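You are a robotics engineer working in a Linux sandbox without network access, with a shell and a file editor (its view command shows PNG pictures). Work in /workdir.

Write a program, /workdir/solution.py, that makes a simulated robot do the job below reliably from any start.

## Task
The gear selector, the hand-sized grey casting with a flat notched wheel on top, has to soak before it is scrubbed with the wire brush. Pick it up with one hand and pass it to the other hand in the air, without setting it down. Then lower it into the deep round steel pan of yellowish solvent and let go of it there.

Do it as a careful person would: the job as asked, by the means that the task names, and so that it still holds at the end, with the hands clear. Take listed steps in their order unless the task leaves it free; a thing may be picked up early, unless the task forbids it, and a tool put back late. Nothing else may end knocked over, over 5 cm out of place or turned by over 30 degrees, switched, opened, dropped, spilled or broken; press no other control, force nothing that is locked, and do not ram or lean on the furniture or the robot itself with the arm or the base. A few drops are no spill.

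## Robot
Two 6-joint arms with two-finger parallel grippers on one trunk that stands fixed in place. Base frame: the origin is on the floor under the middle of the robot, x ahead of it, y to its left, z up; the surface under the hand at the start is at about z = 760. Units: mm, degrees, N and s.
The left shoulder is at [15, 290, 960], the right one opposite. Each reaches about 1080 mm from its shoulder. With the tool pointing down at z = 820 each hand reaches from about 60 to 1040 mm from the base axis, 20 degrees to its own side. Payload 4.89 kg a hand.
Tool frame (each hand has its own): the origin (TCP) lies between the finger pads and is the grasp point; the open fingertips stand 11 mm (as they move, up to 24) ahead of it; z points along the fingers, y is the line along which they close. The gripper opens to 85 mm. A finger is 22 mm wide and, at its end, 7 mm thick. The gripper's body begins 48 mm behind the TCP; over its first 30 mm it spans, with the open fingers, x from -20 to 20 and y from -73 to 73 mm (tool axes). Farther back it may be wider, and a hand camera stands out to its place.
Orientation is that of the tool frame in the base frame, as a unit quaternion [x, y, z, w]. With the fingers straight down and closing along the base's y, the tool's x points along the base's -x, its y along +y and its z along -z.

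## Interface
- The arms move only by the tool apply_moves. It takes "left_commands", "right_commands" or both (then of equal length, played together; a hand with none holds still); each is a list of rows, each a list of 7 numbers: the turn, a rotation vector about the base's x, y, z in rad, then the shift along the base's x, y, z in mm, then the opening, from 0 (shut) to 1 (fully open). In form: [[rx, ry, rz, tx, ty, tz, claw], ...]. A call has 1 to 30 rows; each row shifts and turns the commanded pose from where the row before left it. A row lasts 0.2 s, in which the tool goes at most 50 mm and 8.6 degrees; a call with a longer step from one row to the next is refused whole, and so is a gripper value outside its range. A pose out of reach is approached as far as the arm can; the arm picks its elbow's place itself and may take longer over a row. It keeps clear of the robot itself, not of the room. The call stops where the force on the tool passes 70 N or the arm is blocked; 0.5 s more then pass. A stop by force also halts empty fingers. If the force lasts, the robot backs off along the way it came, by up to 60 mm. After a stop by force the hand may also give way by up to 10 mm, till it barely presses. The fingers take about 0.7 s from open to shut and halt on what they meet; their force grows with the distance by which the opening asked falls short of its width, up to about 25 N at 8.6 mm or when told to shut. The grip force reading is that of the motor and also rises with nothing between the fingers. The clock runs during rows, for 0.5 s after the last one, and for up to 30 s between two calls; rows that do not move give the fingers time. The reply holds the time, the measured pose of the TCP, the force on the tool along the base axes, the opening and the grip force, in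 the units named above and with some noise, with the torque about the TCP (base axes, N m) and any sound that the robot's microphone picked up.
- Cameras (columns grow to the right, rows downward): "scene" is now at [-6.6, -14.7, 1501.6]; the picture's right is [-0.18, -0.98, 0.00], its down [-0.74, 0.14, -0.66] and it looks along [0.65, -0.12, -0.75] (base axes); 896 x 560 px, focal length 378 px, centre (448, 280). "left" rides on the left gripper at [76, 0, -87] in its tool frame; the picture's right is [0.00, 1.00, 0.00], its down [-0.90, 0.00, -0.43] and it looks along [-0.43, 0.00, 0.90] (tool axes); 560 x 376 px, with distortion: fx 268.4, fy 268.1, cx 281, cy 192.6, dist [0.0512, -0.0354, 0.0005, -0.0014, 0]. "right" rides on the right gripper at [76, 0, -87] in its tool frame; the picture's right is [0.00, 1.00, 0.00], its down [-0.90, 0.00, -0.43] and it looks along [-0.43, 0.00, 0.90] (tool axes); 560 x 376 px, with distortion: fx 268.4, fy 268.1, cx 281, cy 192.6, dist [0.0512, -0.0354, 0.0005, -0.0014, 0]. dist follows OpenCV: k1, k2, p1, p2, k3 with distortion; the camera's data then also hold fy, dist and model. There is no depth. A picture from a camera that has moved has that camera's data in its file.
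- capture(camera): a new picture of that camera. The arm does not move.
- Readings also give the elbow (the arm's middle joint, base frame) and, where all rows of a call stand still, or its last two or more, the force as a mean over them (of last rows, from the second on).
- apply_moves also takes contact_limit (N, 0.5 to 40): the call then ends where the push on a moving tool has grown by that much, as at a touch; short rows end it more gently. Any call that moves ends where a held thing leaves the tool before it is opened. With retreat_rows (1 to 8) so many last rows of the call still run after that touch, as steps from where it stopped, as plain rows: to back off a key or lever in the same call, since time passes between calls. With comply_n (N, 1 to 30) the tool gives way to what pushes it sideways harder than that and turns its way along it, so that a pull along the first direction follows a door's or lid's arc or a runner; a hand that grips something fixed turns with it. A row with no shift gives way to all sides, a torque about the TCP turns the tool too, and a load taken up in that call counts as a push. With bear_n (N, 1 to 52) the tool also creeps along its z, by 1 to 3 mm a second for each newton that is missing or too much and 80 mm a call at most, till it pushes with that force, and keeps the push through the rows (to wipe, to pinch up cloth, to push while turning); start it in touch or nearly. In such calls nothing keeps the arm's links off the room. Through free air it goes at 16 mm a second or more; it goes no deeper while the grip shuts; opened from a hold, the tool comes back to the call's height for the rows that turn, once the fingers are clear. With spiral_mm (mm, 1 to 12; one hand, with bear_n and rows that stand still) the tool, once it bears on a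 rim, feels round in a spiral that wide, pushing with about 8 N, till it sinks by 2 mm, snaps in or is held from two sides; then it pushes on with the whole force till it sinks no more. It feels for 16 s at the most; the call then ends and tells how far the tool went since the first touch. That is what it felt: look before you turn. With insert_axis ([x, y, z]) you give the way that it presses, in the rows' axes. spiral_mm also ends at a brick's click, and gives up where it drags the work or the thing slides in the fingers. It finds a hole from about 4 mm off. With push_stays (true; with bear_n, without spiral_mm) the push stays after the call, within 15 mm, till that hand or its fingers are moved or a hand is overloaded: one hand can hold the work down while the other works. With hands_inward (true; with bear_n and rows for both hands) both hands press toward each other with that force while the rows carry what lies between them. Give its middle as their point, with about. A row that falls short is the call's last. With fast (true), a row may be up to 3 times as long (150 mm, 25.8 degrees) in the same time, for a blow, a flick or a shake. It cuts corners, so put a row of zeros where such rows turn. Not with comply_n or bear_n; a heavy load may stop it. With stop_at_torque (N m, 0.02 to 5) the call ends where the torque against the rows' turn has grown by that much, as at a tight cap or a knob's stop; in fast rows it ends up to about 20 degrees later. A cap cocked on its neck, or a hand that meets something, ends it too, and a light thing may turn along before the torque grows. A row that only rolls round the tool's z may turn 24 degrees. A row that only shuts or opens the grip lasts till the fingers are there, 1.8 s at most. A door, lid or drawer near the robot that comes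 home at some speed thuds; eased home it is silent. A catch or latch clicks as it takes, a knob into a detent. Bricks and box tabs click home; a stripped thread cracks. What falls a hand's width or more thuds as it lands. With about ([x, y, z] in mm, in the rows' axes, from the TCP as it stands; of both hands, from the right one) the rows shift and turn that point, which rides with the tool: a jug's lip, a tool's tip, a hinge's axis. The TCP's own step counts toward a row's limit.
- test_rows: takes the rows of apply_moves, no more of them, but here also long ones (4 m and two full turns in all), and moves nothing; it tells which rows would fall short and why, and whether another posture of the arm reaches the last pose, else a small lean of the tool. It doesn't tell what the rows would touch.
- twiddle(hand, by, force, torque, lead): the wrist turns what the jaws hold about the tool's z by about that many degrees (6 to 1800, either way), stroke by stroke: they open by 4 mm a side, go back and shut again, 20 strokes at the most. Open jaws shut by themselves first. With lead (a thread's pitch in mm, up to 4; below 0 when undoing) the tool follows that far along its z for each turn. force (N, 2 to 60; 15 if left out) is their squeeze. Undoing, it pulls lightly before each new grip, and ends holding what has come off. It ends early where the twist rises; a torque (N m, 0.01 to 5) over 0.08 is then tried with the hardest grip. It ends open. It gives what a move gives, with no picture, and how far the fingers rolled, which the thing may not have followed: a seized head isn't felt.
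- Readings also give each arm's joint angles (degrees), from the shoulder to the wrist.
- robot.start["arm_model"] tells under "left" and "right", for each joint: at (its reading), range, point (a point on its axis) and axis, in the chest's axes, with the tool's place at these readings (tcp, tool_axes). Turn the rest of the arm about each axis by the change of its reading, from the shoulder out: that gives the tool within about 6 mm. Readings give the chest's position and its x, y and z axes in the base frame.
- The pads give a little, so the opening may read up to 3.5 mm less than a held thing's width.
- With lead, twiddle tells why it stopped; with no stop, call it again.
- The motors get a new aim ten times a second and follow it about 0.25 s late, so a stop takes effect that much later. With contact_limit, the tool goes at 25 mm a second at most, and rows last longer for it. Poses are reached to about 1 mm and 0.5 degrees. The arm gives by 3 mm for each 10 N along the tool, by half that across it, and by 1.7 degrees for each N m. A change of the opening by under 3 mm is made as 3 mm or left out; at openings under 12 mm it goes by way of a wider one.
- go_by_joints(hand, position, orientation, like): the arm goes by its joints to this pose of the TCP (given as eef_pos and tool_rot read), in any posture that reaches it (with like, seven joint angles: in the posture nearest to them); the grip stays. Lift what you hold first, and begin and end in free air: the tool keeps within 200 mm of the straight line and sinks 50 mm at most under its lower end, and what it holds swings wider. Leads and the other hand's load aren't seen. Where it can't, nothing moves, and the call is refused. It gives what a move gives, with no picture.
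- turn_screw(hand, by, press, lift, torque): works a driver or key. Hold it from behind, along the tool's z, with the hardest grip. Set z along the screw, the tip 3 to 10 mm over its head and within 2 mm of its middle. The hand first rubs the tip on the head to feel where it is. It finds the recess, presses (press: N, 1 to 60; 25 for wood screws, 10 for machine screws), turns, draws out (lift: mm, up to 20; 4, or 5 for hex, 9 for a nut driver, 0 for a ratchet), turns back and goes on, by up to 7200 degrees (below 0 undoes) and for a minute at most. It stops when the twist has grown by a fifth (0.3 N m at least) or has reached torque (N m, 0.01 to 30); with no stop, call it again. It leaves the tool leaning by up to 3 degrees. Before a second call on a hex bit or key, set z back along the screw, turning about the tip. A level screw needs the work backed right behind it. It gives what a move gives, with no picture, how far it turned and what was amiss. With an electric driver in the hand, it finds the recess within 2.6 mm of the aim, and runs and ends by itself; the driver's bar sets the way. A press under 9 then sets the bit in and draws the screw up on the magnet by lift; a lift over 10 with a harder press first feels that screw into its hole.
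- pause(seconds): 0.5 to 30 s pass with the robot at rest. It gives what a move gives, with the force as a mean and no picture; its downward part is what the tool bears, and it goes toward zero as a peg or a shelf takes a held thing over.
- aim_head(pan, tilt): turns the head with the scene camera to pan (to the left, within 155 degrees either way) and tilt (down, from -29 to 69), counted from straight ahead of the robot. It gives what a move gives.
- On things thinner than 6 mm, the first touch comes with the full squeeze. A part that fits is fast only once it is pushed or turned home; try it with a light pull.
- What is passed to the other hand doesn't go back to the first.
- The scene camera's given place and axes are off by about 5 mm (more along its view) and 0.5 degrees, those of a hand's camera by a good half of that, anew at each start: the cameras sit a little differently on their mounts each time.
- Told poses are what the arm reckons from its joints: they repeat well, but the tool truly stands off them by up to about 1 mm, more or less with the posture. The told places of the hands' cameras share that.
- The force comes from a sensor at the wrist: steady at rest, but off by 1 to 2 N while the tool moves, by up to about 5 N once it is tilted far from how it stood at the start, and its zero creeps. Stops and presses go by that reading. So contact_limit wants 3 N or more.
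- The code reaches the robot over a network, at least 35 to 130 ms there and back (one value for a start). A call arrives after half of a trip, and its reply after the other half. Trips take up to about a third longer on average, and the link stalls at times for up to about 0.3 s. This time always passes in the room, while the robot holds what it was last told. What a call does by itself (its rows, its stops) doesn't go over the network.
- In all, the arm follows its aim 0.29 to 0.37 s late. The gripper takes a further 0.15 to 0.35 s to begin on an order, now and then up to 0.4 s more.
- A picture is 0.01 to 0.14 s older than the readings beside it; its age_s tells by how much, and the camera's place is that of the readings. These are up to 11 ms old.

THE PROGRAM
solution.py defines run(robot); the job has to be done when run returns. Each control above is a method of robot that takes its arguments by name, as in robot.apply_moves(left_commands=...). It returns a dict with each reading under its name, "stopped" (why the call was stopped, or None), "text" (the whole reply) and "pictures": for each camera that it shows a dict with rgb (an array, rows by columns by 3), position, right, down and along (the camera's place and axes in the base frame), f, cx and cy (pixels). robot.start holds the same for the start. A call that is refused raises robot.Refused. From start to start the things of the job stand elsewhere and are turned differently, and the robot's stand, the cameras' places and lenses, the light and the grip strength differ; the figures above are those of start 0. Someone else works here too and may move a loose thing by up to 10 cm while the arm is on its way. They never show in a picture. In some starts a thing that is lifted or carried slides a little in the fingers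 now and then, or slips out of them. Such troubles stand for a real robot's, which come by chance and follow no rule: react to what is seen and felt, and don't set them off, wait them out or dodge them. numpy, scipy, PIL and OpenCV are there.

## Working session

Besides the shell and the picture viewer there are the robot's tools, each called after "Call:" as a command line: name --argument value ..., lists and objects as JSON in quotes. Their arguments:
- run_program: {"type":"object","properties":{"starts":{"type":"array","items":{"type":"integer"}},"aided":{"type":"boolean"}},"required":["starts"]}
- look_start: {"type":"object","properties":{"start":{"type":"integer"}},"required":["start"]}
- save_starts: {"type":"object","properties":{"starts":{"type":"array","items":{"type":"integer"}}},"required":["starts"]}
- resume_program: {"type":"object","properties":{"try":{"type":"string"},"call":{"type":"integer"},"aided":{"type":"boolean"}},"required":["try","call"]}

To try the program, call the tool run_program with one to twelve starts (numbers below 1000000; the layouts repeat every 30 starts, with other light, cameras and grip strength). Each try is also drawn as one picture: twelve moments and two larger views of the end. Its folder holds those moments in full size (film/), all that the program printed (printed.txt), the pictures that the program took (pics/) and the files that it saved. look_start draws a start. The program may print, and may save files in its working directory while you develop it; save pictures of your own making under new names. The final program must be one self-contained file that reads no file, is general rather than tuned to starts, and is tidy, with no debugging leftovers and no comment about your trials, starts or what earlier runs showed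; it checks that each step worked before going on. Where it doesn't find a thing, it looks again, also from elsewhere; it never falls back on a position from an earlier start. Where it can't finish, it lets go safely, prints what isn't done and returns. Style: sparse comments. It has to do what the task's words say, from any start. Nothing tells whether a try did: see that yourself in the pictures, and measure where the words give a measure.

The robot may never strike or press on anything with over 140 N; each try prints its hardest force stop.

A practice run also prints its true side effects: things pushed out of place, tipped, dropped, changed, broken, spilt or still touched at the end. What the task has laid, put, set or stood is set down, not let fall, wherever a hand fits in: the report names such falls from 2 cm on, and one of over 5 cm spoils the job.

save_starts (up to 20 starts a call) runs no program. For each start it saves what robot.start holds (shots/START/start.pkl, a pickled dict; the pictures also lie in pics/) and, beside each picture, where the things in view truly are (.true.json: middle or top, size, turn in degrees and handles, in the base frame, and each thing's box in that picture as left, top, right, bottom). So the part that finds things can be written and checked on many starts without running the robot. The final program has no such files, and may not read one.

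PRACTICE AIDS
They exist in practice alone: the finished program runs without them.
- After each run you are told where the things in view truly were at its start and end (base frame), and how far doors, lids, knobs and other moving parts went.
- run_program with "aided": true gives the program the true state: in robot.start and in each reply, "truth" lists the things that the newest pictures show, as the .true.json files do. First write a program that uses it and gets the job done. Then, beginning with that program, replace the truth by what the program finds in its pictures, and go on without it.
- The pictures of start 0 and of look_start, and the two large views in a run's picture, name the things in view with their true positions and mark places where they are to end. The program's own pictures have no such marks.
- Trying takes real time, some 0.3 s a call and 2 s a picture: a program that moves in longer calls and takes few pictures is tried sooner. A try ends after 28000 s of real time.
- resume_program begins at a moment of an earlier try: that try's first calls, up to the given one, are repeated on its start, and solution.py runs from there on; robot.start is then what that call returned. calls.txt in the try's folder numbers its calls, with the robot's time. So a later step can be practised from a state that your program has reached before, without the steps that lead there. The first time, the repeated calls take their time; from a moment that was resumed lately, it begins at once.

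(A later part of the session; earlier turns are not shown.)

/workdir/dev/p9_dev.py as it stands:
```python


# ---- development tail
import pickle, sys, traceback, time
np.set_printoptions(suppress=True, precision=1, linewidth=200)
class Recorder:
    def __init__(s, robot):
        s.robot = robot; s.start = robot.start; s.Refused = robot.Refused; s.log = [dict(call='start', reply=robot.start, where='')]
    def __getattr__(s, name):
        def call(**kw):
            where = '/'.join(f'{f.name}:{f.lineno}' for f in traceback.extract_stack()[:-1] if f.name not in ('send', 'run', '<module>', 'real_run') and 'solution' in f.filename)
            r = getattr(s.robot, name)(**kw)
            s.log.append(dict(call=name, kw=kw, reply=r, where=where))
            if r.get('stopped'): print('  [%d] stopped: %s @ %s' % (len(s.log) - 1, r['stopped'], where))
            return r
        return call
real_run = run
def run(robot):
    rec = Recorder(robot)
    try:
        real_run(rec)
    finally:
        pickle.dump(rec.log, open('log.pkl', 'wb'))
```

View /workdir/runs/010_start22/film.png

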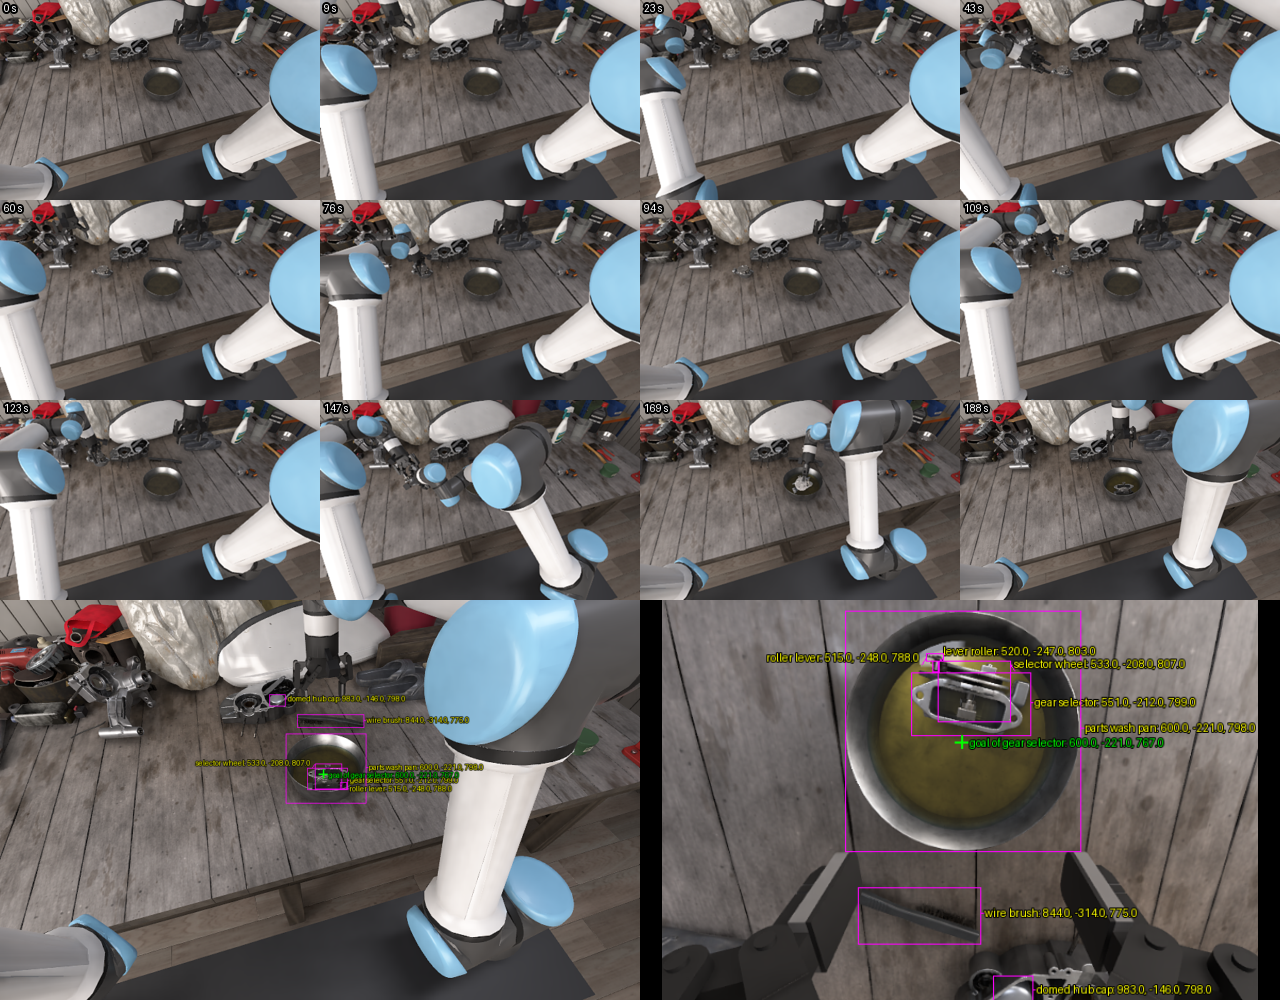

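```bash
cd /workdir && cat build.sh && ls -la dev && cat dev/p1_geometry.py dev/p2_vision.py
```

```text
#!/bin/bash
cd /workdir
cat dev/p1_*.py dev/p2_*.py dev/p3_*.py dev/p4_*.py dev/p5_*.py > dev/vis.py
if [ "$1" = final ]; then cp dev/vis.py solution.py; else cat dev/vis.py dev/p9_dev.py > solution.py; fi
python -c "import ast;ast.parse(open('solution.py').read())" && wc -l solution.py
total 164
drwxr-xr-x 2 agent agent  4096 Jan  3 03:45 .
drwxr-xr-x 8 agent agent  4096 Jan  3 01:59 ..
-rw-r--r-- 1 agent agent  1385 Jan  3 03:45 arm_model.txt
-rw-r--r-- 1 agent agent  1853 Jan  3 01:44 ba.py
-rw-r--r-- 1 agent agent  2492 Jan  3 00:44 base.py
-rw-r--r-- 1 agent agent  1794 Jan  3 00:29 geo.py
-rw-r--r-- 1 agent agent  1567 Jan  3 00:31 kin.py
-rwxr-xr-x 1 agent agent   155 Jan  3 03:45 mkx.sh
-rw-r--r-- 1 agent agent  4213 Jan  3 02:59 mock.py
-rw-r--r-- 1 agent agent  3198 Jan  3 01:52 model.py
-rw-r--r-- 1 agent agent   730 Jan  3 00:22 mont.py
-rw-r--r-- 1 agent agent  1398 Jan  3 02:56 p1_geometry.py
-rw-r--r-- 1 agent agent 12246 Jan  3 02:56 p2_vision.py
-rw-r--r-- 1 agent agent  5410 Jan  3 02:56 p3_grips.py
-rw-r--r-- 1 agent agent  8540 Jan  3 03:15 p4_arms.py
-rw-r--r-- 1 agent agent 13563 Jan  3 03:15 p5_job.py
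-rw-r--r-- 1 agent agent   951 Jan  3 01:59 p9_dev.py
-rw-r--r-- 1 agent agent  1156 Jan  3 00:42 reach.py
-rw-r--r-- 1 agent agent  1633 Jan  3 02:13 show.py
-rw-r--r-- 1 agent agent  1358 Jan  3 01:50 util.py
-rw-r--r-- 1 agent agent 41157 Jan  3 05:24 vis.py
-rw-r--r-- 1 agent agent   469 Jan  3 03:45 xhead.py
"""Pick up the gear selector, pass it to the other hand in the air and lower it into the pan."""
import itertools

import cv2
import numpy as np
from scipy.optimize import least_squares
from scipy.spatial.transform import Rotation

BENCH = 760.0
X, Y, Z = np.eye(3)
DOWN = np.diag([-1.0, 1.0, -1.0])


# ---------------------------------------------------------------- poses (4 x 4, mm and degrees)

def turn(axis, angle):
    return Rotation.from_rotvec(np.radians(angle) * np.asarray(axis, float)).as_matrix()


def frame(rot=None, pos=(0, 0, 0)):
    pose = np.eye(4)
    pose[:3, :3] = np.eye(3) if rot is None else rot
    pose[:3, 3] = pos
    return pose


def shift(step):
    return frame(None, step)


def twist(six):
    return frame(turn(six[3:], 1.0), six[:3])


def carry(pose, points):
    return np.asarray(points, float) @ pose[:3, :3].T + pose[:3, 3]


def gap(a, b):
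    """Distance and angle between two poses."""
    angle = Rotation.from_matrix(a[:3, :3] @ b[:3, :3].T).magnitude()
    return np.linalg.norm(a[:3, 3] - b[:3, 3]), np.degrees(angle)


def heading(angle):
    angle = np.radians(angle)
    return np.stack([np.cos(angle), np.sin(angle), 0 * angle], -1)


def bearing(vector):
    return np.degrees(np.arctan2(vector[1], vector[0]))


def unit(vectors):
    return vectors / np.maximum(np.linalg.norm(vectors, axis=-1, keepdims=True), 1e-9)


inv = np.linalg.inv


# ---------------------------------------------------------------- pictures

class View:
    """A picture with its camera; mount corrects the camera's told place."""

    def __init__(self, picture, mount=None):
        self.rgb = np.ascontiguousarray(picture['rgb'])
        axes = np.column_stack([picture[k] for k in ('right', 'down', 'along')])
        self.pose = frame(Rotation.from_matrix(axes).as_matrix(), picture['position'])
        if mount is not None:
            self.pose = self.pose @ mount
        self.focal = np.array([picture['f'], picture.get('fy', picture['f'])], float)
        self.centre = np.array([picture['cx'], picture['cy']], float)
        self.dist = np.array(picture.get('dist', np.zeros(5)), float)
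        self.grey = cv2.GaussianBlur(self.rgb.astype(np.float32).mean(2), (0, 0), 0.6) + 12
        self.clear = np.pad(np.ones(np.subtract(self.grey.shape, 4), np.uint8), 2)

    def project(self, points):
        p = (np.asarray(points, float) - self.pose[:3, 3]) @ self.pose[:3, :3]
        x, y = p[..., 0] / np.maximum(p[..., 2], 1), p[..., 1] / np.maximum(p[..., 2], 1)
        k1, k2, p1, p2, k3 = self.dist
        r2 = np.minimum(x * x + y * y, 2.2)
        scale = 1 + r2 * (k1 + r2 * (k2 + r2 * k3))
        bent = np.stack([x * scale + 2 * p1 * x * y + p2 * (r2 + 2 * x * x),
                         y * scale + 2 * p2 * x * y + p1 * (r2 + 2 * y * y)], -1)
        return np.where(p[..., 2:] > 1, bent * self.focal + self.centre, -1e4)

    def hide(self, points):
        """Leave out what lies behind the hull of these points."""
        cv2.fillConvexPoly(self.clear, cv2.convexHull(self.project(points).astype(np.int32)), 0)

    def shows(self, pixels):
        at = np.clip(np.round(pixels), 0, np.array(self.clear.shape[::-1]) - 1).astype(int)
        return self.clear[at[..., 1], at[..., 0]] > 0

    def sample(self, pixels, image=None):
        image = self.grey if image is None else image
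        return cv2.remap(image, pixels.astype(np.float32), None, cv2.INTER_LINEAR,
                         borderMode=cv2.BORDER_REPLICATE)


# A row of an outline: a point, the edge's direction, the way to its bright side, 1 if that is known.

def straight(a, b, bright, count):
    along = unit(np.subtract(b, a))
    return np.array([[*p, *along, *bright, 1] for p in np.linspace(a, b, count)], float)


def round_edge(centre, radius, count, span=180, known=1):
    out = heading(np.linspace(-span, span, count, endpoint=span < 180))
    return np.column_stack([np.add(centre, radius * out), np.cross(Z, out), out, np.full(count, known)])


def polyline(corners, z, count):
    """Level edges through the corners, bright on their left."""
    corners = [np.array([x, y, z]) for x, y in corners]
    return np.vstack([straight(0.75 * a + 0.25 * b, 0.25 * a + 0.75 * b, unit(np.cross(Z, b - a)), count)
                      for a, b in zip(corners, corners[1:])])


def fit_outline(view, outline, pose, spread, reaches):
    """Pull a pose onto the picture's edges. Gives it with the share of the outline that is met."""
    points, along, across, known = np.split(outline, [3, 6, 9], 1)
    six = np.zeros(6)
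    for reach in reaches:
        now = pose @ twist(six)
        pixels = view.project(carry(now, points))
        tangent = unit(view.project(carry(now, points + along)) - pixels)
        normal = view.project(carry(now, points + across)) - pixels
        normal = unit(normal - tangent * np.sum(normal * tangent, 1, keepdims=True))
        steps = np.arange(-reach - 0.75, reach + 0.76, 0.25)
        profile = view.sample(pixels[:, None] + steps[:, None] * normal[:, None])
        slope = (profile[:, 6:] - profile[:, :-6]) / profile.mean(1, keepdims=True)
        slope = np.where(known, slope, abs(slope)) * view.shows(pixels)[:, None]
        best = np.argmax(slope * (1 - 0.5 * (steps[3:-3] / reach) ** 2), 1)
        weight = np.clip(slope[np.arange(len(best)), best] / 0.12, 0, 1)
        target = np.sum(pixels * normal, 1) + steps[3:-3][best]

        def misses(six):
            return np.sum(view.project(carry(pose @ twist(six), points)) * normal, 1) - target

        def cost(six):
            miss = misses(six)
            return np.r_[weight * miss / (1 + (miss / (0.3 * reach)) ** 2) ** 0.25, six / spread]

        six = least_squares(cost, six, max_nfev=8).x
    return pose @ twist(six), float(np.mean(weight * (abs(misses(six)) < 0.9)))


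# ---------------------------------------------------------------- the hand cameras' true places

PADS = np.vstack([edge for s in (-1, 1) for edge in (
    straight((11, 44 * s, -25), (11, 44 * s, 6), s * Y, 12),
    straight((11, 49.25 * s, -25), (11, 49.25 * s, -3), -s * Y, 8),
    straight((11, 45 * s, -26.4), (11, 48.2 * s, -26.4), Z, 5),
    straight((-11.1, 42.6 * s, -24), (-11.1, 42.6 * s, 6), -X, 10),
    straight((-6, 42.6 * s, 11), (6, 42.6 * s, 11), Z, 6))])


def find_mount(view, tool):
    """The correction of a hand camera's place that lays the open pads on their picture."""
    to_camera = inv(view.pose) @ tool
    outline = PADS.copy()
    outline[:, :3] = carry(to_camera, PADS[:, :3])
    for k in (3, 6):
        outline[:, k:k + 3] = PADS[:, k:k + 3] @ to_camera[:3, :3].T
    spread = np.array([5, 5, 5, 0.8, 0.8, 0.8])
    fits = [fit_outline(view, outline, view.pose @ shift((dx, dy, 0)), spread, (9, 5, 3, 2))
            for dx in (-4, 0, 4) for dy in (-3, 3)]
    pose, share = max(fits, key=lambda fit: fit[1])
    return inv(pose) @ view.pose, share


# ---------------------------------------------------------------- the selector
# Its frame: origin under the wheel's axis, x toward the cable block, z up through the wheel.

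WHEEL_TOP = 54.8
WHEEL_RADIUS = 38.6
HOLES = [((20, 12.3), 4.0), ((-13.8, 16.2), 3.1), ((-7.7, -19.7), 1.8)]
SLOT = [(8, -17), (8, -13.4), (16.5, -13.4), (16.5, -17)]
TEETH = [(-25.7, 26.5)] + [tuple((27.3, 34.8)[k % 2] * heading(144 + 9 * k)[:2]) for k in range(9)] \
    + [(-26, -26.5)]
WHEEL = np.vstack([round_edge((0, 0, 0), WHEEL_RADIUS, 44, 130, known=0),
                   round_edge((0, 0, 1), 6.2, 8, known=0),
                   *[round_edge((*at, 0), radius, int(3 * radius) + 1) for at, radius in HOLES],
                   polyline(SLOT, 0, 2), polyline(TEETH, 0, 4)])


def fit_wheel(view, pose, spread, reaches=(5, 3, 2, 2)):
    top, share = fit_outline(view, WHEEL, pose @ shift(WHEEL_TOP * Z), np.array(spread, float), reaches)
    return top @ shift(-WHEEL_TOP * Z), share


def wheel_pattern():
    """The wheel from above at 1 px a mm: its shades, and where they hold."""
    def fine(points):
        return np.round((np.array(points) + 40) * 8 + 3.5).astype(np.int32)

    shade, valid = np.zeros((2, 648, 648), np.float32)
    cv2.circle(valid, fine((0, 0)).tolist(), 8 * 36, 1, -1)
    cv2.fillPoly(valid, [fine([(2, -18), (23, -18), (23, -32), (2, -32)])], 0)
    cv2.fillPoly(shade, [fine(TEETH + [(-40, -40), (-40, 40)])], -0.7)
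    cv2.fillPoly(shade, [fine(SLOT)], -1)
    for at, radius in HOLES:
        cv2.circle(shade, fine(at).tolist(), int(8 * radius), -1, -1)
    return [cv2.resize(a, (81, 81), interpolation=cv2.INTER_AREA) for a in (shade, valid)]


def match_wheel(view, plane, half, yaws):
    """Where the wheel's pattern is met best, within half mm of a selector pose and in its plane."""
    span = np.arange(-half - 40, half + 41.0)
    grid = np.stack([*np.meshgrid(span, span), np.full((len(span),) * 2, WHEEL_TOP)], -1)
    pixels = view.project(carry(plane, grid))
    flat = np.log(view.sample(pixels))
    flat = (cv2.GaussianBlur(flat, (0, 0), 0.8) - cv2.GaussianBlur(flat, (0, 0), 5)) * view.shows(pixels)
    flat = np.tanh(flat / 0.25).astype(np.float32)
    shade, valid = wheel_pattern()
    shade = cv2.GaussianBlur(shade, (0, 0), 1.2) - cv2.GaussianBlur(shade, (0, 0), 5)
    shade = (shade - np.average(shade, weights=valid)) * valid
    disc = cv2.circle(np.zeros((81, 81), np.float32), (40, 40), 35, 1, -1)
    energy = cv2.matchTemplate(flat * flat, disc, cv2.TM_CCORR) + 0.01 * disc.sum()
    best, best_yaw = np.full(energy.shape, -np.inf), np.zeros(energy.shape)
    for yaw in yaws:
        turned = cv2.warpAffine(shade, cv2.getRotationMatrix2D((40, 40), -float(yaw), 1), (81, 81))
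        match = cv2.matchTemplate(flat, turned, cv2.TM_CCORR)
        best_yaw[match > best] = yaw
        best = np.maximum(best, match)
    best /= np.sqrt(energy) * np.linalg.norm(shade)
    row, col = np.unravel_index(np.argmax(best), best.shape)
    return plane @ frame(turn(Z, best_yaw[row, col]), (col - half, row - half, 0)), float(best[row, col])


def standing_in(view, near, half, floor_at):
    """The pose of the selector standing within half mm of a place, or None."""
    guess, match = match_wheel(view, shift((near[0], near[1], floor_at(near))), half, range(0, 360, 6))
    ray = carry(guess, WHEEL_TOP * Z) - view.pose[:3, 3]
    guess = shift((floor_at(guess[:3, 3]) - guess[2, 3]) * ray / ray[2]) @ guess
    pose, share = fit_wheel(view, guess, (9, 9, 0.4, 0.1, 0.1, 20))
    return pose if match > 0.42 and share > 0.62 else None


def held_in(view, expected):
    """The pose of the selector in the fingers, which may have slid or turned there, or None."""
    middle = shift(50 * Z)
    best, best_share = None, 0.6
    for tilt in (0, -12, 12, -24, 24):
        for drop in (0, 8):
            plane = expected @ middle @ frame(turn(Y, tilt), -drop * Z) @ inv(middle)
            guess, _ = match_wheel(view, plane, 16, range(-18, 19, 6))
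            pose, share = fit_wheel(view, guess, (9, 9, 9, 9, 9, 20), (8, 5, 3, 2, 2))
            if share > best_share:
                best, best_share = pose, share
        if best_share > 0.72:
            break
    return best


# ---------------------------------------------------------------- the pan

PAN_RADIUS = 118.5
PAN_RIM = BENCH + 76
PAN_FLOOR = BENCH + 7
RIM = round_edge((0, 0, 0), PAN_RADIUS, 90, known=0)


def pan_in(view, near, half, least_shown=0.6):
    """The middle of a rim with yellowish liquid inside, within half mm of a place, or None."""
    size = 2.0
    ring = int(PAN_RADIUS / size) + 4
    span = size * np.arange(-int(half / size) - ring, int(half / size) + ring + 1)
    grid = np.stack([*np.meshgrid(near[0] + span, near[1] + span), np.full((len(span),) * 2, PAN_RIM)], -1)
    pixels = view.project(grid)
    flat = cv2.GaussianBlur(np.log(view.sample(pixels)), (0, 0), 0.8)
    shown = view.shows(pixels)
    slope = (cv2.Sobel(flat, cv2.CV_32F, 1, 0) + 1j * cv2.Sobel(flat, cv2.CV_32F, 0, 1)) * shown
    edges = slope ** 2 / (abs(slope) ** 2 + 0.02)
    spoke = np.add.outer(1j * np.arange(-ring, ring + 1), np.arange(-ring, ring + 1)) + 1e-6
    band = np.exp(-0.5 * ((abs(spoke) - PAN_RADIUS / size) / 1.2) ** 2)
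    band /= band.sum()
    pattern = band * (spoke / abs(spoke)) ** 2
    match = correlate(edges.real, pattern.real) + correlate(edges.imag, pattern.imag)
    match /= np.maximum(correlate(shown, band), least_shown)
    for _ in range(3):
        row, col = np.unravel_index(np.argmax(match), match.shape)
        middle = grid[row + ring, col + ring]
        if DEBUG: print('   pan', middle, match[row, col], correlate(shown, band)[row, col], yellowness(view, middle))
        if match[row, col] < 0.57:
            return None
        if yellowness(view, middle) > 0.06:
            return fit_outline(view, RIM, shift(middle), np.array([9, 9, 0.5, 0.1, 0.1, 0.1]), (3, 2))[0][:3, 3]
        match[max(row - 8, 0):row + 9, max(col - 8, 0):col + 9] = -1
    return None


DEBUG = True


def correlate(image, pattern):
    return cv2.matchTemplate(image.astype(np.float32), pattern.astype(np.float32), cv2.TM_CCORR)


def yellowness(view, middle):
    """How much yellower it is over the pan's floor than round the pan."""
    def yellow(radii, z):
        points = np.array([[*middle[:2], z] + r * heading(np.arange(0, 360, 10.0)) for r in radii])
        pixels = view.project(points)
        colour = view.sample(pixels, cv2.blur(view.rgb, (5, 5)))[view.shows(pixels)] + 10.0
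        return np.log(colour[:, 1] / colour[:, 2]) if len(colour) else np.zeros(1)

    return np.percentile(yellow((20, 45, 70), PAN_FLOOR + 30), 75) - np.median(yellow((150, 170), PAN_RIM))
```

```bash
cd /workdir && cat dev/p3_grips.py dev/p4_arms.py
```

```text
# ---------------------------------------------------------------- shapes and grips

def prism(corners, low, high):
    """Points on the side walls of an upright prism."""
    corners = np.array(corners, float)
    ring = np.vstack([np.linspace(a, b, int(np.linalg.norm(b - a) / 4) + 1, endpoint=False)
                      for a, b in zip(corners, np.roll(corners, -1, 0))])
    return np.array([[x, y, z] for x, y in ring for z in np.linspace(low, high, int((high - low) / 6) + 2)])


def block(x0, x1, y0, y1, low, high):
    return prism([(x0, y0), (x1, y0), (x1, y1), (x0, y1)], low, high)


def arc(radius, first, last):
    return list(radius * heading(np.arange(first, last + 1, 15.0))[:, :2])


CASTING = np.vstack([
    prism([(41.5, -23), *(np.array(arc(1, 0, 180)) * (41.5, 37.5) - (0, 5)), (-41.5, -23)], 0, 38),
    prism([*arc(34.5, -155, 100), (-25, 32.5), (-52, 29), (-58, 25), (-60, 18), (-48, 0)], 38, 42),
    block(-59, 59, -23, -17, 14, 28), block(-9, 9, -53, -23, 11, 29), block(46, 62, 3.5, 37.5, 33, 57)])
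FITTINGS = np.vstack([
    block(4, 20, -27, -18, 56, 63), block(46, 62, 3.5, 37.5, 56, 57),
    prism([(-37, 27), (-43, 29), (-48, 26), (-45, 0), (-52, -13), (-47, -16), (-35, 0)], 56, 62)])
SELECTOR = np.vstack([CASTING, FITTINGS, prism(arc(WHEEL_RADIUS, 0, 345), 45, WHEEL_TOP)])
WHEEL_WIDTH = 2 * WHEEL_RADIUS
OPEN = 85.0
SHORT_OPEN = 70.0
SQUEEZE = 11.0


def hand_links(width):
    """A hand as bars in the tool's y-z plane: two ends, a radius, and the reach along x."""
    pad = width / 2
    y, z = pad + 7.5, np.sqrt(57.5 ** 2 - (pad - 5.7) ** 2) - 77.5
    finger = np.array([(pad + 4, z + 40.5, pad + 4, z + 11, 4, -11, 11),
                       (pad + 7, z + 28, pad + 10, z + 6, 5, -10, 10),
                       (y, z, y + 18, z - 6.5, 6, -13.5, 13.5),
                       (y, z, 13.2, -77.5, 6, -19.5, 19.5),
                       (y + 18, z - 6.5, 62, z - 54, 6, -13.5, 13.5),
                       (30, -83.5, 62, z - 54, 6, -13.5, 13.5)])
    body = [(-14, -65, 14, -65, 10, -20, 20), (-35, -88, 35, -88, 18, -30, 30), (0, -120, 0, -200, 38, -38, 38),
            (-3, -103, 3, -103, 18, 40, 102), (0, -88, 0, -115, 12, -58, -36)]
    return np.vstack([finger, finger * (-1, 1, -1, 1, 1, 1, 1), body])


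def hand_skin(width):
    points = []
    for y0, z0, y1, z1, radius, x0, x1 in hand_links(width):
        spine = np.linspace((y0, z0), (y1, z1), int(np.hypot(y1 - y0, z1 - z0) / 10) + 2)
        round_it = radius * heading(np.arange(0, 360, 60.0 if radius < 8 else 30.0))[:, :2]
        points += [(x, *(p + q)) for x in np.linspace(x0, x1, 3) for p in spine for q in round_it]
    return np.array(points)


def clearance(tool, width, points):
    """The least distance from a hand at this pose to the points."""
    links, p = hand_links(width), carry(inv(tool), points)
    bar, offset = links[:, 2:4] - links[:, :2], p[:, None, 1:] - links[:, :2]
    share = np.clip(np.sum(offset * bar, -1) / np.sum(bar * bar, -1), 0, 1)
    round_it = np.linalg.norm(offset - share[..., None] * bar, axis=-1) - links[:, 4]
    beside = np.maximum(links[:, 5] - p[:, :1], p[:, :1] - links[:, 6])
    outside = np.hypot(np.maximum(round_it, 0), np.maximum(beside, 0))
    return float(np.min(outside + np.minimum(np.maximum(round_it, beside), 0)))


def wall_room(points, middles):
    """The least distance from the points to the wall of a pan, for each of these middles."""
    radius = np.linalg.norm(points[:, :2] - middles[:, None], axis=-1)
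    wall = np.interp(points[:, 2], (PAN_FLOOR, PAN_RIM), (104, 113))
    above = np.maximum(points[:, 2] - PAN_RIM, 0)
    return np.where(above > 0, np.hypot(wall - radius, above), wall - radius).min(1)


def is_flat(grip):
    return abs(grip[2, 1]) > 0.7


def grip_width(grip):
    return WHEEL_TOP if is_flat(grip) else WHEEL_WIDTH


def rim_grips():
    """Tool poses, in the selector's frame, that take the wheel by its rim; the plainest first."""
    options = [(abs(lean + 3) + 2 * abs(side) + 0.8 * min(abs(across - 100), 6 + abs(across - 65)), across, lean, side)
               for across in range(60, 116, 5) for lean in range(-45, 46, 5) for side in (-10, -5, 0, 5, 10)]
    for _, across, lean, side in sorted(options):
        rot = turn(Z, across - 90) @ turn(Y, -lean) @ turn(X, side) @ DOWN
        depth = 3.5 - abs(lean) / 8 - abs(side) / 3
        yield frame(rot, 50 * Z + depth * rot[:, 2])


def flat_grips(giver):
    """Tool poses that take the selector by its foot and its wheel's top, with their room beside the giver."""
    skin = carry(giver, hand_skin(WHEEL_WIDTH))
    skin = skin[np.linalg.norm(skin - 30 * Z, axis=1) < 190]
    grips = []
    for side in (*range(65, 121, 5), *range(225, 251, 5)):
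        out = heading(float(side))
        if abs(out @ giver[:3, 1]) > 0.87:
            continue
        for offset in (-9, -4.5, 0, 4.5, 9):
            grip = frame(np.column_stack([np.cross(out, Z), Z, -out]),
                         28 * out + offset * np.cross(Z, out) + WHEEL_TOP / 2 * Z)
            own = clearance(grip, WHEEL_TOP + 2, FITTINGS)
            for pose in (grip, grip @ frame(turn(Z, 180))) if own > 2 else ():
                room = min(own, *(clearance(pose, width, skin) for width in (WHEEL_TOP, SHORT_OPEN)))
                grips.append((room - 0.1 * abs(offset), pose))
    return sorted((g for g in grips if g[0] > 1.5), key=lambda g: -g[0])


# ---------------------------------------------------------------- arms

class Trouble(Exception):
    """A step did not work out."""


class Dropped(Trouble):
    """The selector has left the fingers."""

    def __init__(self, text, place):
        super().__init__(text)
        self.place = place


class Arm:
    """Joint angles for a tool pose, in the posture that the arm starts in."""

    def __init__(self, model, chest, sign):
        joints = [0, 1, 3, 4, 5, 6]
        points, axes = np.array(model['point'])[joints] + chest, np.array(model['axis'])[joints]
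        wrist = points[5] + axes[5] * ((points[4] - points[5]) @ axes[5])
        self.sign, self.base = sign, points[0]
        self.upper, self.fore = (np.linalg.norm(np.cross(points[k + 1] - points[k], axes[1])) for k in (1, 2))
        self.side = (wrist - self.base) @ axes[1]
        self.wrist = np.linalg.norm(wrist - points[4])
        self.tool = np.linalg.norm(np.array(model['tcp']) + chest - wrist)
        self.range = np.array(model['range'], float)[joints]

    def joints(self, pose):
        """None where the pose is out of reach, or near a limit or a singular posture."""
        x, y, z = pose[:3, :3].T
        wrist = pose[:3, 3] - self.tool * z - self.base
        out = np.hypot(*wrist[:2])
        if out < abs(self.side) + 90:
            return None
        swing = bearing(wrist) - np.degrees(np.arcsin(self.side / out))
        ahead, across = heading(swing), heading(swing + 90)
        link = unit(np.cross(z, across))
        end = wrist - self.wrist * link
        length = np.hypot(end @ ahead, end[2])
        if abs(z @ across) > 0.88 or not 200 < length < self.upper + self.fore - 4:
            return None
        elbow = np.arccos((length ** 2 - self.upper ** 2 - self.fore ** 2) / (2 * self.upper * self.fore))
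        shoulder = np.arctan2(end @ ahead, end[2]) - np.arctan2(self.fore * np.sin(elbow),
                                                                self.upper + self.fore * np.cos(elbow))
        angles = np.degrees([-self.sign * np.radians(swing), shoulder, elbow,
                             shoulder + elbow + np.arctan2(link[2], link @ ahead),
                             np.arccos(-self.sign * (z @ across)), self.sign * np.arctan2(-y @ link, -x @ link)])
        inside = np.all((angles > self.range[:, 0] + 4) & (angles < self.range[:, 1] - 4))
        return angles if inside else None

    def reaches(self, *poses):
        return all(self.joints(pose) is not None for pose in poses)

    def inward(self, pose):
        return unit((self.base - pose[:3, 3]) * (1, 1, 0))

    def within_reach(self, pose, margin=20.0):
        """The pose, drawn toward the shoulder as far as need be."""
        poses = (shift(d * self.inward(pose)) @ pose for d in range(0, 400, 5))
        return next((p for p in poses if self.reaches(p, shift(-margin * self.inward(pose)) @ p)), pose)

    def way(self, start, goal, step=45.0, angle=8.0):
        """Poses along a line, eased in and out. It bows inward, or turns the long way round, if it must."""
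        change = goal[:3, :3] @ start[:3, :3].T
        quat = Rotation.from_matrix(change).as_quat()
        short = (2 * bearing((quat[3], quat[2])) + 180) % 360 - 180
        tilt = np.degrees(Rotation.from_matrix(turn(Z, -short) @ change).as_rotvec())
        spins = (short, short - np.copysign(360, short)) if start[2, 3] > PAN_RIM + 50 else (short,)
        for spin, bow in itertools.product(spins, (0, 0.3, 0.6, 1)):
            rows = max(gap(start, goal)[0] / step, np.hypot(spin, np.linalg.norm(tilt)) / angle)
            sag = 4 * bow * min(8 * rows, 120) * self.inward(start)
            times = np.linspace(0, 1, int((1.5 + bow) * rows) + 3)
            poses = [frame(turn(Z, spin * t) @ turn(tilt, t) @ start[:3, :3],
                           start[:3, 3] + t * (goal[:3, 3] - start[:3, 3]) + t * (1 - t) * sag)
                     for t in times ** 2 * (3 - 2 * times)]
            angles = [self.joints(pose) for pose in poses]
            first = next((k for k, a in enumerate(angles[:4]) if a is not None), 0)
            if all(a is not None for a in angles[first:]) and np.all(abs(np.diff(angles[first:], axis=0)) < 40):
                return poses
        return None


class Hand:
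    """One arm with its gripper and camera. While it holds the selector, grip is its pose in that one's frame."""

    def __init__(self, body, name):
        self.body, self.name = body, name
        self.arm = Arm(body.readings['arm_model'][name], np.array(body.readings['chest position']),
                       1 if name == 'left' else -1)
        self.opening = OPEN
        self.grip = None
        self.mount = None
        self.home = self.pose

    def read(self, what):
        return np.array(self.body.readings[f'{self.name}_{what}'], float)

    @property
    def pose(self):
        return frame(Rotation.from_quat(self.read('tool_rot')).as_matrix(), self.read('eef_pos'))

    @property
    def holds(self):
        return self.grip is not None

    @property
    def load(self):
        return self.pose @ inv(self.grip)

    def send(self, rows, **options):
        rows = [[*map(float, row), self.opening / OPEN] for row in rows]
        return self.body.do('apply_moves', **{f'{self.name}_commands': rows}, **options)

    def feel(self, goal, touch, step=45.0):
        """Move along a straight line. False if it ends at a touch of that many newtons."""
        poses = self.arm.way(self.pose, goal, *((min(step, 30.0), 6.0) if self.holds else (step, 8.0)))
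        if poses is None:
            raise Trouble(f'the {self.name} arm has no way to {np.round(goal[:3, 3])}')
        rows = [[*Rotation.from_matrix(b[:3, :3] @ a[:3, :3].T).as_rotvec(), *(b[:3, 3] - a[:3, 3])]
                for a, b in zip(poses, poses[1:])]
        for first in range(0, len(rows), 30):
            if self.send(rows[first:first + 30], **({'contact_limit': touch} if touch else {})):
                return False
        distance, angle = gap(self.pose, goal)
        if distance > 8 or angle > 4:
            raise Trouble(f'the {self.name} arm fell short of {np.round(goal[:3, 3])}')
        return True

    def go(self, goal, touch=None, step=45.0):
        if not self.feel(goal, touch, step):
            raise Trouble(f'the {self.name} hand met something on its way to {np.round(goal[:3, 3])}')

    def set_opening(self, width):
        self.grip = None
        if width != self.opening:
            self.opening = width
            self.send([np.zeros(6)])

    def seize(self, grip):
        """Shut firmly, but only a little past the grip's width. True if the jaws halt there."""
        self.set_opening(grip_width(grip) - SQUEEZE)
        if abs(self.read('width') - grip_width(grip) + 0.5) < 3.5:
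            self.grip = grip
        return self.holds

    def view(self, picture=None):
        picture = picture or self.body.picture(self.name)
        if self.mount is None and self.read('width') > OPEN - 0.5:
            mount, share = find_mount(View(picture), self.pose)
            self.mount = mount if share > 0.8 else None
        return View(picture, self.mount)

    def view_past_load(self):
        view, skin = self.view(), hand_skin(grip_width(self.grip))
        for side in (-1, 1):
            view.hide(carry(self.pose, skin[(side * skin[:, 1] > 25) & (skin[:, 2] > -70)]))
        view.hide(carry(self.load, 1.1 * SELECTOR - 3 * Z))
        return view


class Body:
    """The robot's controls, with the newest readings and a watch on what the hands hold."""

    def __init__(self, robot):
        self.robot, self.readings = robot, dict(robot.start)
        self.hands = [Hand(self, name) for name in ('left', 'right')]
        for hand in self.hands:
            hand.view(robot.start['pictures'][hand.name])

    def do(self, control, **arguments):
        try:
            self.readings.update(getattr(self.robot, control)(**arguments))
        except self.robot.Refused as refusal:
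            raise Trouble(f'{control} was refused: {refusal}')
        stopped = self.readings['stopped']
        for hand in self.hands:
            if hand.holds and ('left the tool' in (stopped or '') or hand.read('width') < hand.opening + 4):
                place, hand.grip = hand.load[:3, 3], None
                raise Dropped(f'the selector slipped out of the {hand.name} hand', place)
        return stopped

    def picture(self, camera):
        return self.robot.capture(camera=camera)['pictures'][camera]
```

```bash
cd /workdir && cat dev/p5_job.py dev/p9_dev.py
```

```text
# ---------------------------------------------------------------- plans

CARRY = PAN_RIM + 25
HIGH = BENCH + 320
PASS_SLOPE = 38.0
RELEASE_SLOPE = 43.0


def back(pose, distance):
    return pose @ shift(-distance * Z)


def withdrawn(pose, distance=60.0):
    return shift(0.2 * distance * Z) @ back(pose, distance)


def apart(a, b):
    return float(np.hypot(a[0] - b[0], a[1] - b[1]))


def at_height(tool, grip, lowest):
    """The tool pose, raised or lowered till the lowest point of the held selector is at this height."""
    return shift((lowest - carry(tool @ inv(grip), SELECTOR)[:, 2].min()) * Z) @ tool


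def sloping(flat, slope, direction, middle):
    """The selector's pose where the hand of a flat grip points down a slope."""
    rot = turn(Z, direction) @ turn(Y, slope) @ turn(Z, -bearing(flat[:3, 2]))
    return frame(rot, np.asarray(middle) - WHEEL_TOP / 2 * rot[:, 2])


def strain(angles):
    """How far a posture is from an easy one."""
    return np.inf if angles is None else float(np.sum(((angles[2:] - (95, 90, 90, 0)) / (50, 80, 35, 200)) ** 2))


def plan_pick(arm, part, passing, blocked):
    """A rim grip in reach, with the camera high and on the robot's side, where the hand came from."""
    outward = unit(part[:3, 3] * (1, 1, 0))
    for grip in rim_grips():
        options = []
        for turned in (grip, grip @ frame(turn(Z, 180))):
            tool = part @ turned
            if arm.reaches(tool, back(tool, 45), shift(25 * Z) @ tool) and abs(arm.joints(tool)[5]) < 162 \
                    and all(gap(turned, other)[1] > 30 for other in blocked):
                camera = carry(tool, (102, 0, -85)) - tool[:3, 3]
                options.append((2 * max(camera @ outward - 40, 0) + 3 * max(70 - camera[2], 0)
                                + 0.2 * abs(arm.joints(tool)[5]), turned))
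        if options and clearance(grip, WHEEL_WIDTH, np.vstack([CASTING, FITTINGS])) > 0:
            if not passing or any(room > 4.5 for room, _ in flat_grips(grip)[:1]):
                return min(options, key=lambda option: option[0])[1]
    raise Trouble('the selector is out of reach')


def plan_pass(giver, taker, pan):
    """The selector's pose for the pass, beside the pan, and the second hand's grip."""
    flats = flat_grips(giver.grip)
    if not flats:
        raise Trouble('there is no room for the second hand')
    here, options = giver.load[:3, 3], []
    for x, y in itertools.product((480, 540, 600, 660), range(-350, 351, 50)):
        if apart((x, y), pan) < PAN_RADIUS + 130:
            continue
        nearest = min(apart(p, pan) for p in np.linspace(here[:2], (x, y), 20))
        detour = (apart((x, y), pan) + apart((x, y), here) + 8 * max(PAN_RADIUS + 80 - nearest, 0)) / 200
        for room, flat in flats[:4]:
            for direction in -taker.arm.sign * np.arange(20, 111, 15):
                part = sloping(flat, PASS_SLOPE, direction, (x, y, CARRY + 45))
                cost = strain(giver.arm.joints(part @ giver.grip)) + strain(taker.arm.joints(part @ flat))
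                options.append((cost + detour - room, part, flat))
    for cost, part, flat in sorted(options, key=lambda option: option[0]):
        if cost < np.inf and taker.arm.reaches(back(part @ flat, 110)) \
                and giver.arm.reaches(back(part @ giver.grip, 120)):
            return part, flat
    raise Trouble('the hands find no place to meet')


def plan_release(hand, place, floor):
    """The tool pose that sets the selector down at a place, with most room from a pan's wall round it."""
    grip = hand.grip
    part = sloping(grip, RELEASE_SLOPE, 0, (0, 0, 0)) if is_flat(grip) else np.eye(4)
    tool = at_height(part @ grip, grip, PAN_FLOOR)
    skin = hand_skin(min(grip_width(grip) + 15, OPEN))
    points = np.vstack([carry(tool @ inv(grip), SELECTOR), *(carry(withdrawn(tool, d), skin) for d in range(0, 61, 15))])
    middles = np.array(list(itertools.product(range(-40, 41, 2), range(-20, 21, 4))), float)
    middle = middles[np.argmax(wall_room(points[points[:, 2] < PAN_RIM + 25], middles))]
    options = []
    for direction in range(0, 360, 15):
        low = frame(turn(Z, direction), (place[0], place[1], floor - PAN_FLOOR)) @ shift((*-middle, 0)) @ tool
        cost = strain(hand.arm.joints(low)) + strain(hand.arm.joints(at_height(low, grip, CARRY + 40)))
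        options.append((cost + gap(low, hand.pose)[1] / 60, low))
    for cost, low in sorted(options, key=lambda option: option[0]):
        if cost < np.inf and hand.arm.way(hand.pose, at_height(low, grip, CARRY + 40)):
            return low
    raise Trouble(f'the {hand.name} hand cannot reach where the selector is to go')


# ---------------------------------------------------------------- the job

OVERLOOKS = [(780, 150), (780, -150), (700, 450), (700, -450), (480, 200), (480, -200)]


class Job:
    def __init__(self, robot):
        self.body = Body(robot)
        self.hands = self.body.hands
        self.pan = None
        self.last_seen = None
        self.second = None
        self.blocked = []

    def floor_at(self, place):
        return PAN_FLOOR if apart(place, self.pan) < PAN_RADIUS - 20 else BENCH

    def nearest_hand(self, place):
        return min(self.hands, key=lambda hand: apart(hand.arm.base, place))

    def rest(self, hand):
        """Take an empty hand up and back to where it started."""
        if gap(hand.pose, hand.home)[0] > 5:
            if hand.pose[2, 3] < HIGH - 90:
                hand.go(hand.arm.within_reach(shift((HIGH - 80 - hand.pose[2, 3]) * Z) @ hand.pose), touch=12.0)
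            hand.go(hand.home)
        hand.set_opening(OPEN)

    def overlook(self, hand, place, height=HIGH):
        """A picture from above a place, with the other hand out of the way."""
        for other in self.hands:
            if other is not hand:
                self.rest(other)
        hand.set_opening(OPEN)
        hand.go(hand.arm.within_reach(frame(turn(Y, 8) @ DOWN, (min(place[0], 800), place[1], height))))
        return hand.view()

    def find_pan(self):
        guess = pan_in(View(self.body.picture('scene')), (650, 0), 600)
        for place in ([] if guess is None else [guess + 50 * X]) + OVERLOOKS:
            self.pan = pan_in(self.overlook(self.nearest_hand(place), place), place, 300)
            if self.pan is not None:
                return
        raise Trouble('the pan is not to be seen')

    def find_selector(self):
        places = [] if self.last_seen is None else [self.last_seen + (dx, 0, 0) for dx in (20, 90, -70)]
        for place in places + OVERLOOKS:
            view = self.overlook(self.second or self.nearest_hand(place), place)
            part = standing_in(view, (min(place[0], 800) + 50, place[1]), 330, self.floor_at)
            if part is not None:
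                self.last_seen = part[:3, 3]
                return part
        raise Trouble('the selector is not seen standing anywhere')

    def pick(self, hand, part):
        """Take the standing selector by its wheel, looking again on the way, and lift it."""
        self.rest(next(other for other in self.hands if other is not hand))
        grip = plan_pick(hand.arm, part, self.second is None, self.blocked)
        above = hand.arm.within_reach(back(part @ grip, 130))
        hand.go(hand.arm.within_reach(shift((HIGH - 30 - above[2, 3]) * Z - 50 * unit(part[:3, 3] * (1, 1, 0))) @ above))
        for distance in (130, 45, 0):
            if not hand.feel(hand.arm.within_reach(back(part @ grip, distance), 0), 7.0 if distance else 4.0):
                self.blocked.append(grip)
                raise Trouble('the hand met something on its way to the wheel')
            seen = standing_in(hand.view(), part[:3, 3], 130, self.floor_at) if distance else part
            if seen is None or gap(seen, part)[0] > 12 or gap(seen, part)[1] > 10:
                raise Trouble('the selector is no longer where it was')
            part = seen
        if not hand.seize(grip):
            raise Trouble('the jaws missed the wheel')
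        hand.go(shift(25 * Z) @ hand.pose, step=8)
        self.check_grip(hand, hand)
        hand.go(hand.arm.within_reach(at_height(hand.pose, hand.grip, CARRY)), touch=10.0)

    def check_grip(self, hand, watcher):
        """Measure how the selector now sits in a hand."""
        part = held_in(watcher.view(), hand.load)
        if part is not None:
            hand.grip = inv(part) @ hand.pose
        elif watcher is hand:
            raise Trouble('the wheel is not seen between the fingers')

    def present(self, giver, taker):
        """Carry the selector upright to where the hands meet and tilt it there. Gives the grip meant for it."""
        here = giver.load[:3, 3]
        steps = [-d * unit(here * (1, 1, 0)) for d in range(20, 201, 20)]
        steps = [s for s in steps if apart(here + s, (0, 0)) > 720 and apart(here + s, self.pan) > PAN_RADIUS + 110]
        if steps:
            giver.go(shift(steps[-1]) @ giver.pose)
        part, flat = plan_pass(giver, taker, self.pan)
        level = frame(turn(Z, bearing((part @ flat)[:3, 2]) - bearing(flat[:3, 2])), part[:3, 3]) @ giver.grip
        if giver.arm.way(giver.pose, at_height(level, giver.grip, CARRY)):
            giver.go(at_height(level, giver.grip, CARRY))
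        giver.go(part @ giver.grip)
        return flat

    def hand_over(self, giver, taker):
        flat = self.present(giver, taker)
        taker.set_opening(SHORT_OPEN)
        taker.go(taker.arm.within_reach(shift(60 * Z) @ back(giver.load @ flat, 160)))
        taker.go(back(giver.load @ flat, 90))
        for _ in range(3):
            self.check_grip(giver, giver)
            flat = next((other for _, other in flat_grips(giver.grip) if gap(other, flat)[1] < 30), None)
            if flat is None:
                raise Trouble('there is no room for the second hand')
            taker.go(back(giver.load @ flat, 55), touch=6.0)
            if taker.feel(giver.load @ flat, 4.0) and taker.seize(flat):
                break
            taker.set_opening(SHORT_OPEN)
            taker.go(back(taker.pose, 80), touch=12.0)
        else:
            raise Trouble('the second hand gets no hold')
        giver.set_opening(OPEN)
        self.second = taker
        giver.go(back(giver.pose, 45), touch=8.0)
        self.check_grip(taker, giver)
        giver.go(back(giver.pose, 75))
        self.rest(giver)

    def hover(self, hand):
        """Carry the selector over the pan and see that this is still there. Gives the pose to let go in."""
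        for lift in (40, 40, 120, 40, 200, 40):
            low = plan_release(hand, self.pan, PAN_FLOOR)
            hand.go(hand.arm.within_reach(at_height(low, hand.grip, CARRY + lift)))
            seen = pan_in(hand.view_past_load(), self.pan, 130, 0.22)
            if seen is not None and apart(seen, self.pan) < 7:
                return low
            seen = pan_in(View(self.body.picture('scene')), self.pan, 150) if seen is None else seen
            self.pan = self.pan if seen is None else seen
        raise Trouble('the pan is no longer to be seen')

    def set_down(self, hand, low):
        """Lower the selector till it is felt to rest, open and draw the fingers out."""
        if hand.feel(shift(20 * Z) @ low, 5.0):
            hand.feel(shift(-10 * Z) @ low, 3.0, step=3)
        early = hand.pose[2, 3] - low[2, 3]
        if not -8 < early < 18:
            hand.go(at_height(hand.pose, hand.grip, CARRY))
            raise Trouble('the selector did not come to rest on the bottom')
        self.last_seen = hand.load[:3, 3]
        hand.set_opening(min(grip_width(hand.grip) + 15, OPEN))
        hand.go(withdrawn(hand.pose), touch=12.0)
        hand.go(shift(110 * Z) @ hand.pose, touch=12.0)

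    def check_pan(self, hand):
        view = self.overlook(hand, self.pan + 30 * X, HIGH - 40)
        print('final', standing_in(view, self.pan, 90, self.floor_at))

    def attempt(self):
        if self.pan is None:
            self.find_pan()
        if not any(hand.holds for hand in self.hands):
            part = self.find_selector()
            self.pick(self.second or self.nearest_hand(part[:3, 3]), part)
        if self.second is None:
            self.hand_over(*sorted(self.hands, key=lambda hand: not hand.holds))
        self.set_down(self.second, self.hover(self.second))
        self.check_pan(self.second)

    def recover(self):
        """Draw the empty hands back, and put the selector back if it is still in the first."""
        for hand in sorted(self.hands, key=lambda hand: hand.holds):
            if not hand.holds and hand.pose[2, 3] < HIGH - 90:
                hand.set_opening(OPEN if hand.opening > WHEEL_TOP else SHORT_OPEN)
                hand.feel(hand.arm.within_reach(back(hand.pose, 70)), 15.0)
                self.rest(hand)
            elif hand.holds and self.second is None:
                self.put_back(hand)

    def put_back(self, hand):
        low = plan_release(hand, self.last_seen, self.floor_at(self.last_seen))
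        hand.go(at_height(low, hand.grip, CARRY), touch=12.0)
        self.set_down(hand, low)

    def run(self):
        for _ in range(6):
            try:
                return self.attempt()
            except Trouble as trouble:
                print('Trouble:', trouble)
                if isinstance(trouble, Dropped):
                    self.last_seen = trouble.place
                self.recover()


def run(robot):
    try:
        Job(robot).run()
    except Trouble as trouble:
        print('Not done:', trouble)


# ---- development tail
import pickle, sys, traceback, time
np.set_printoptions(suppress=True, precision=1, linewidth=200)
class Recorder:
    def __init__(s, robot):
        s.robot = robot; s.start = robot.start; s.Refused = robot.Refused; s.log = [dict(call='start', reply=robot.start, where='')]
    def __getattr__(s, name):
        def call(**kw):
            where = '/'.join(f'{f.name}:{f.lineno}' for f in traceback.extract_stack()[:-1] if f.name not in ('send', 'run', '<module>', 'real_run') and 'solution' in f.filename)
            r = getattr(s.robot, name)(**kw)
            s.log.append(dict(call=name, kw=kw, reply=r, where=where))
            if r.get('stopped'): print('  [%d] stopped: %s @ %s' % (len(s.log) - 1, r['stopped'], where))
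            return r
        return call
real_run = run
def run(robot):
    rec = Recorder(robot)
    try:
        real_run(rec)
    finally:
        pickle.dump(rec.log, open('log.pkl', 'wb'))
```

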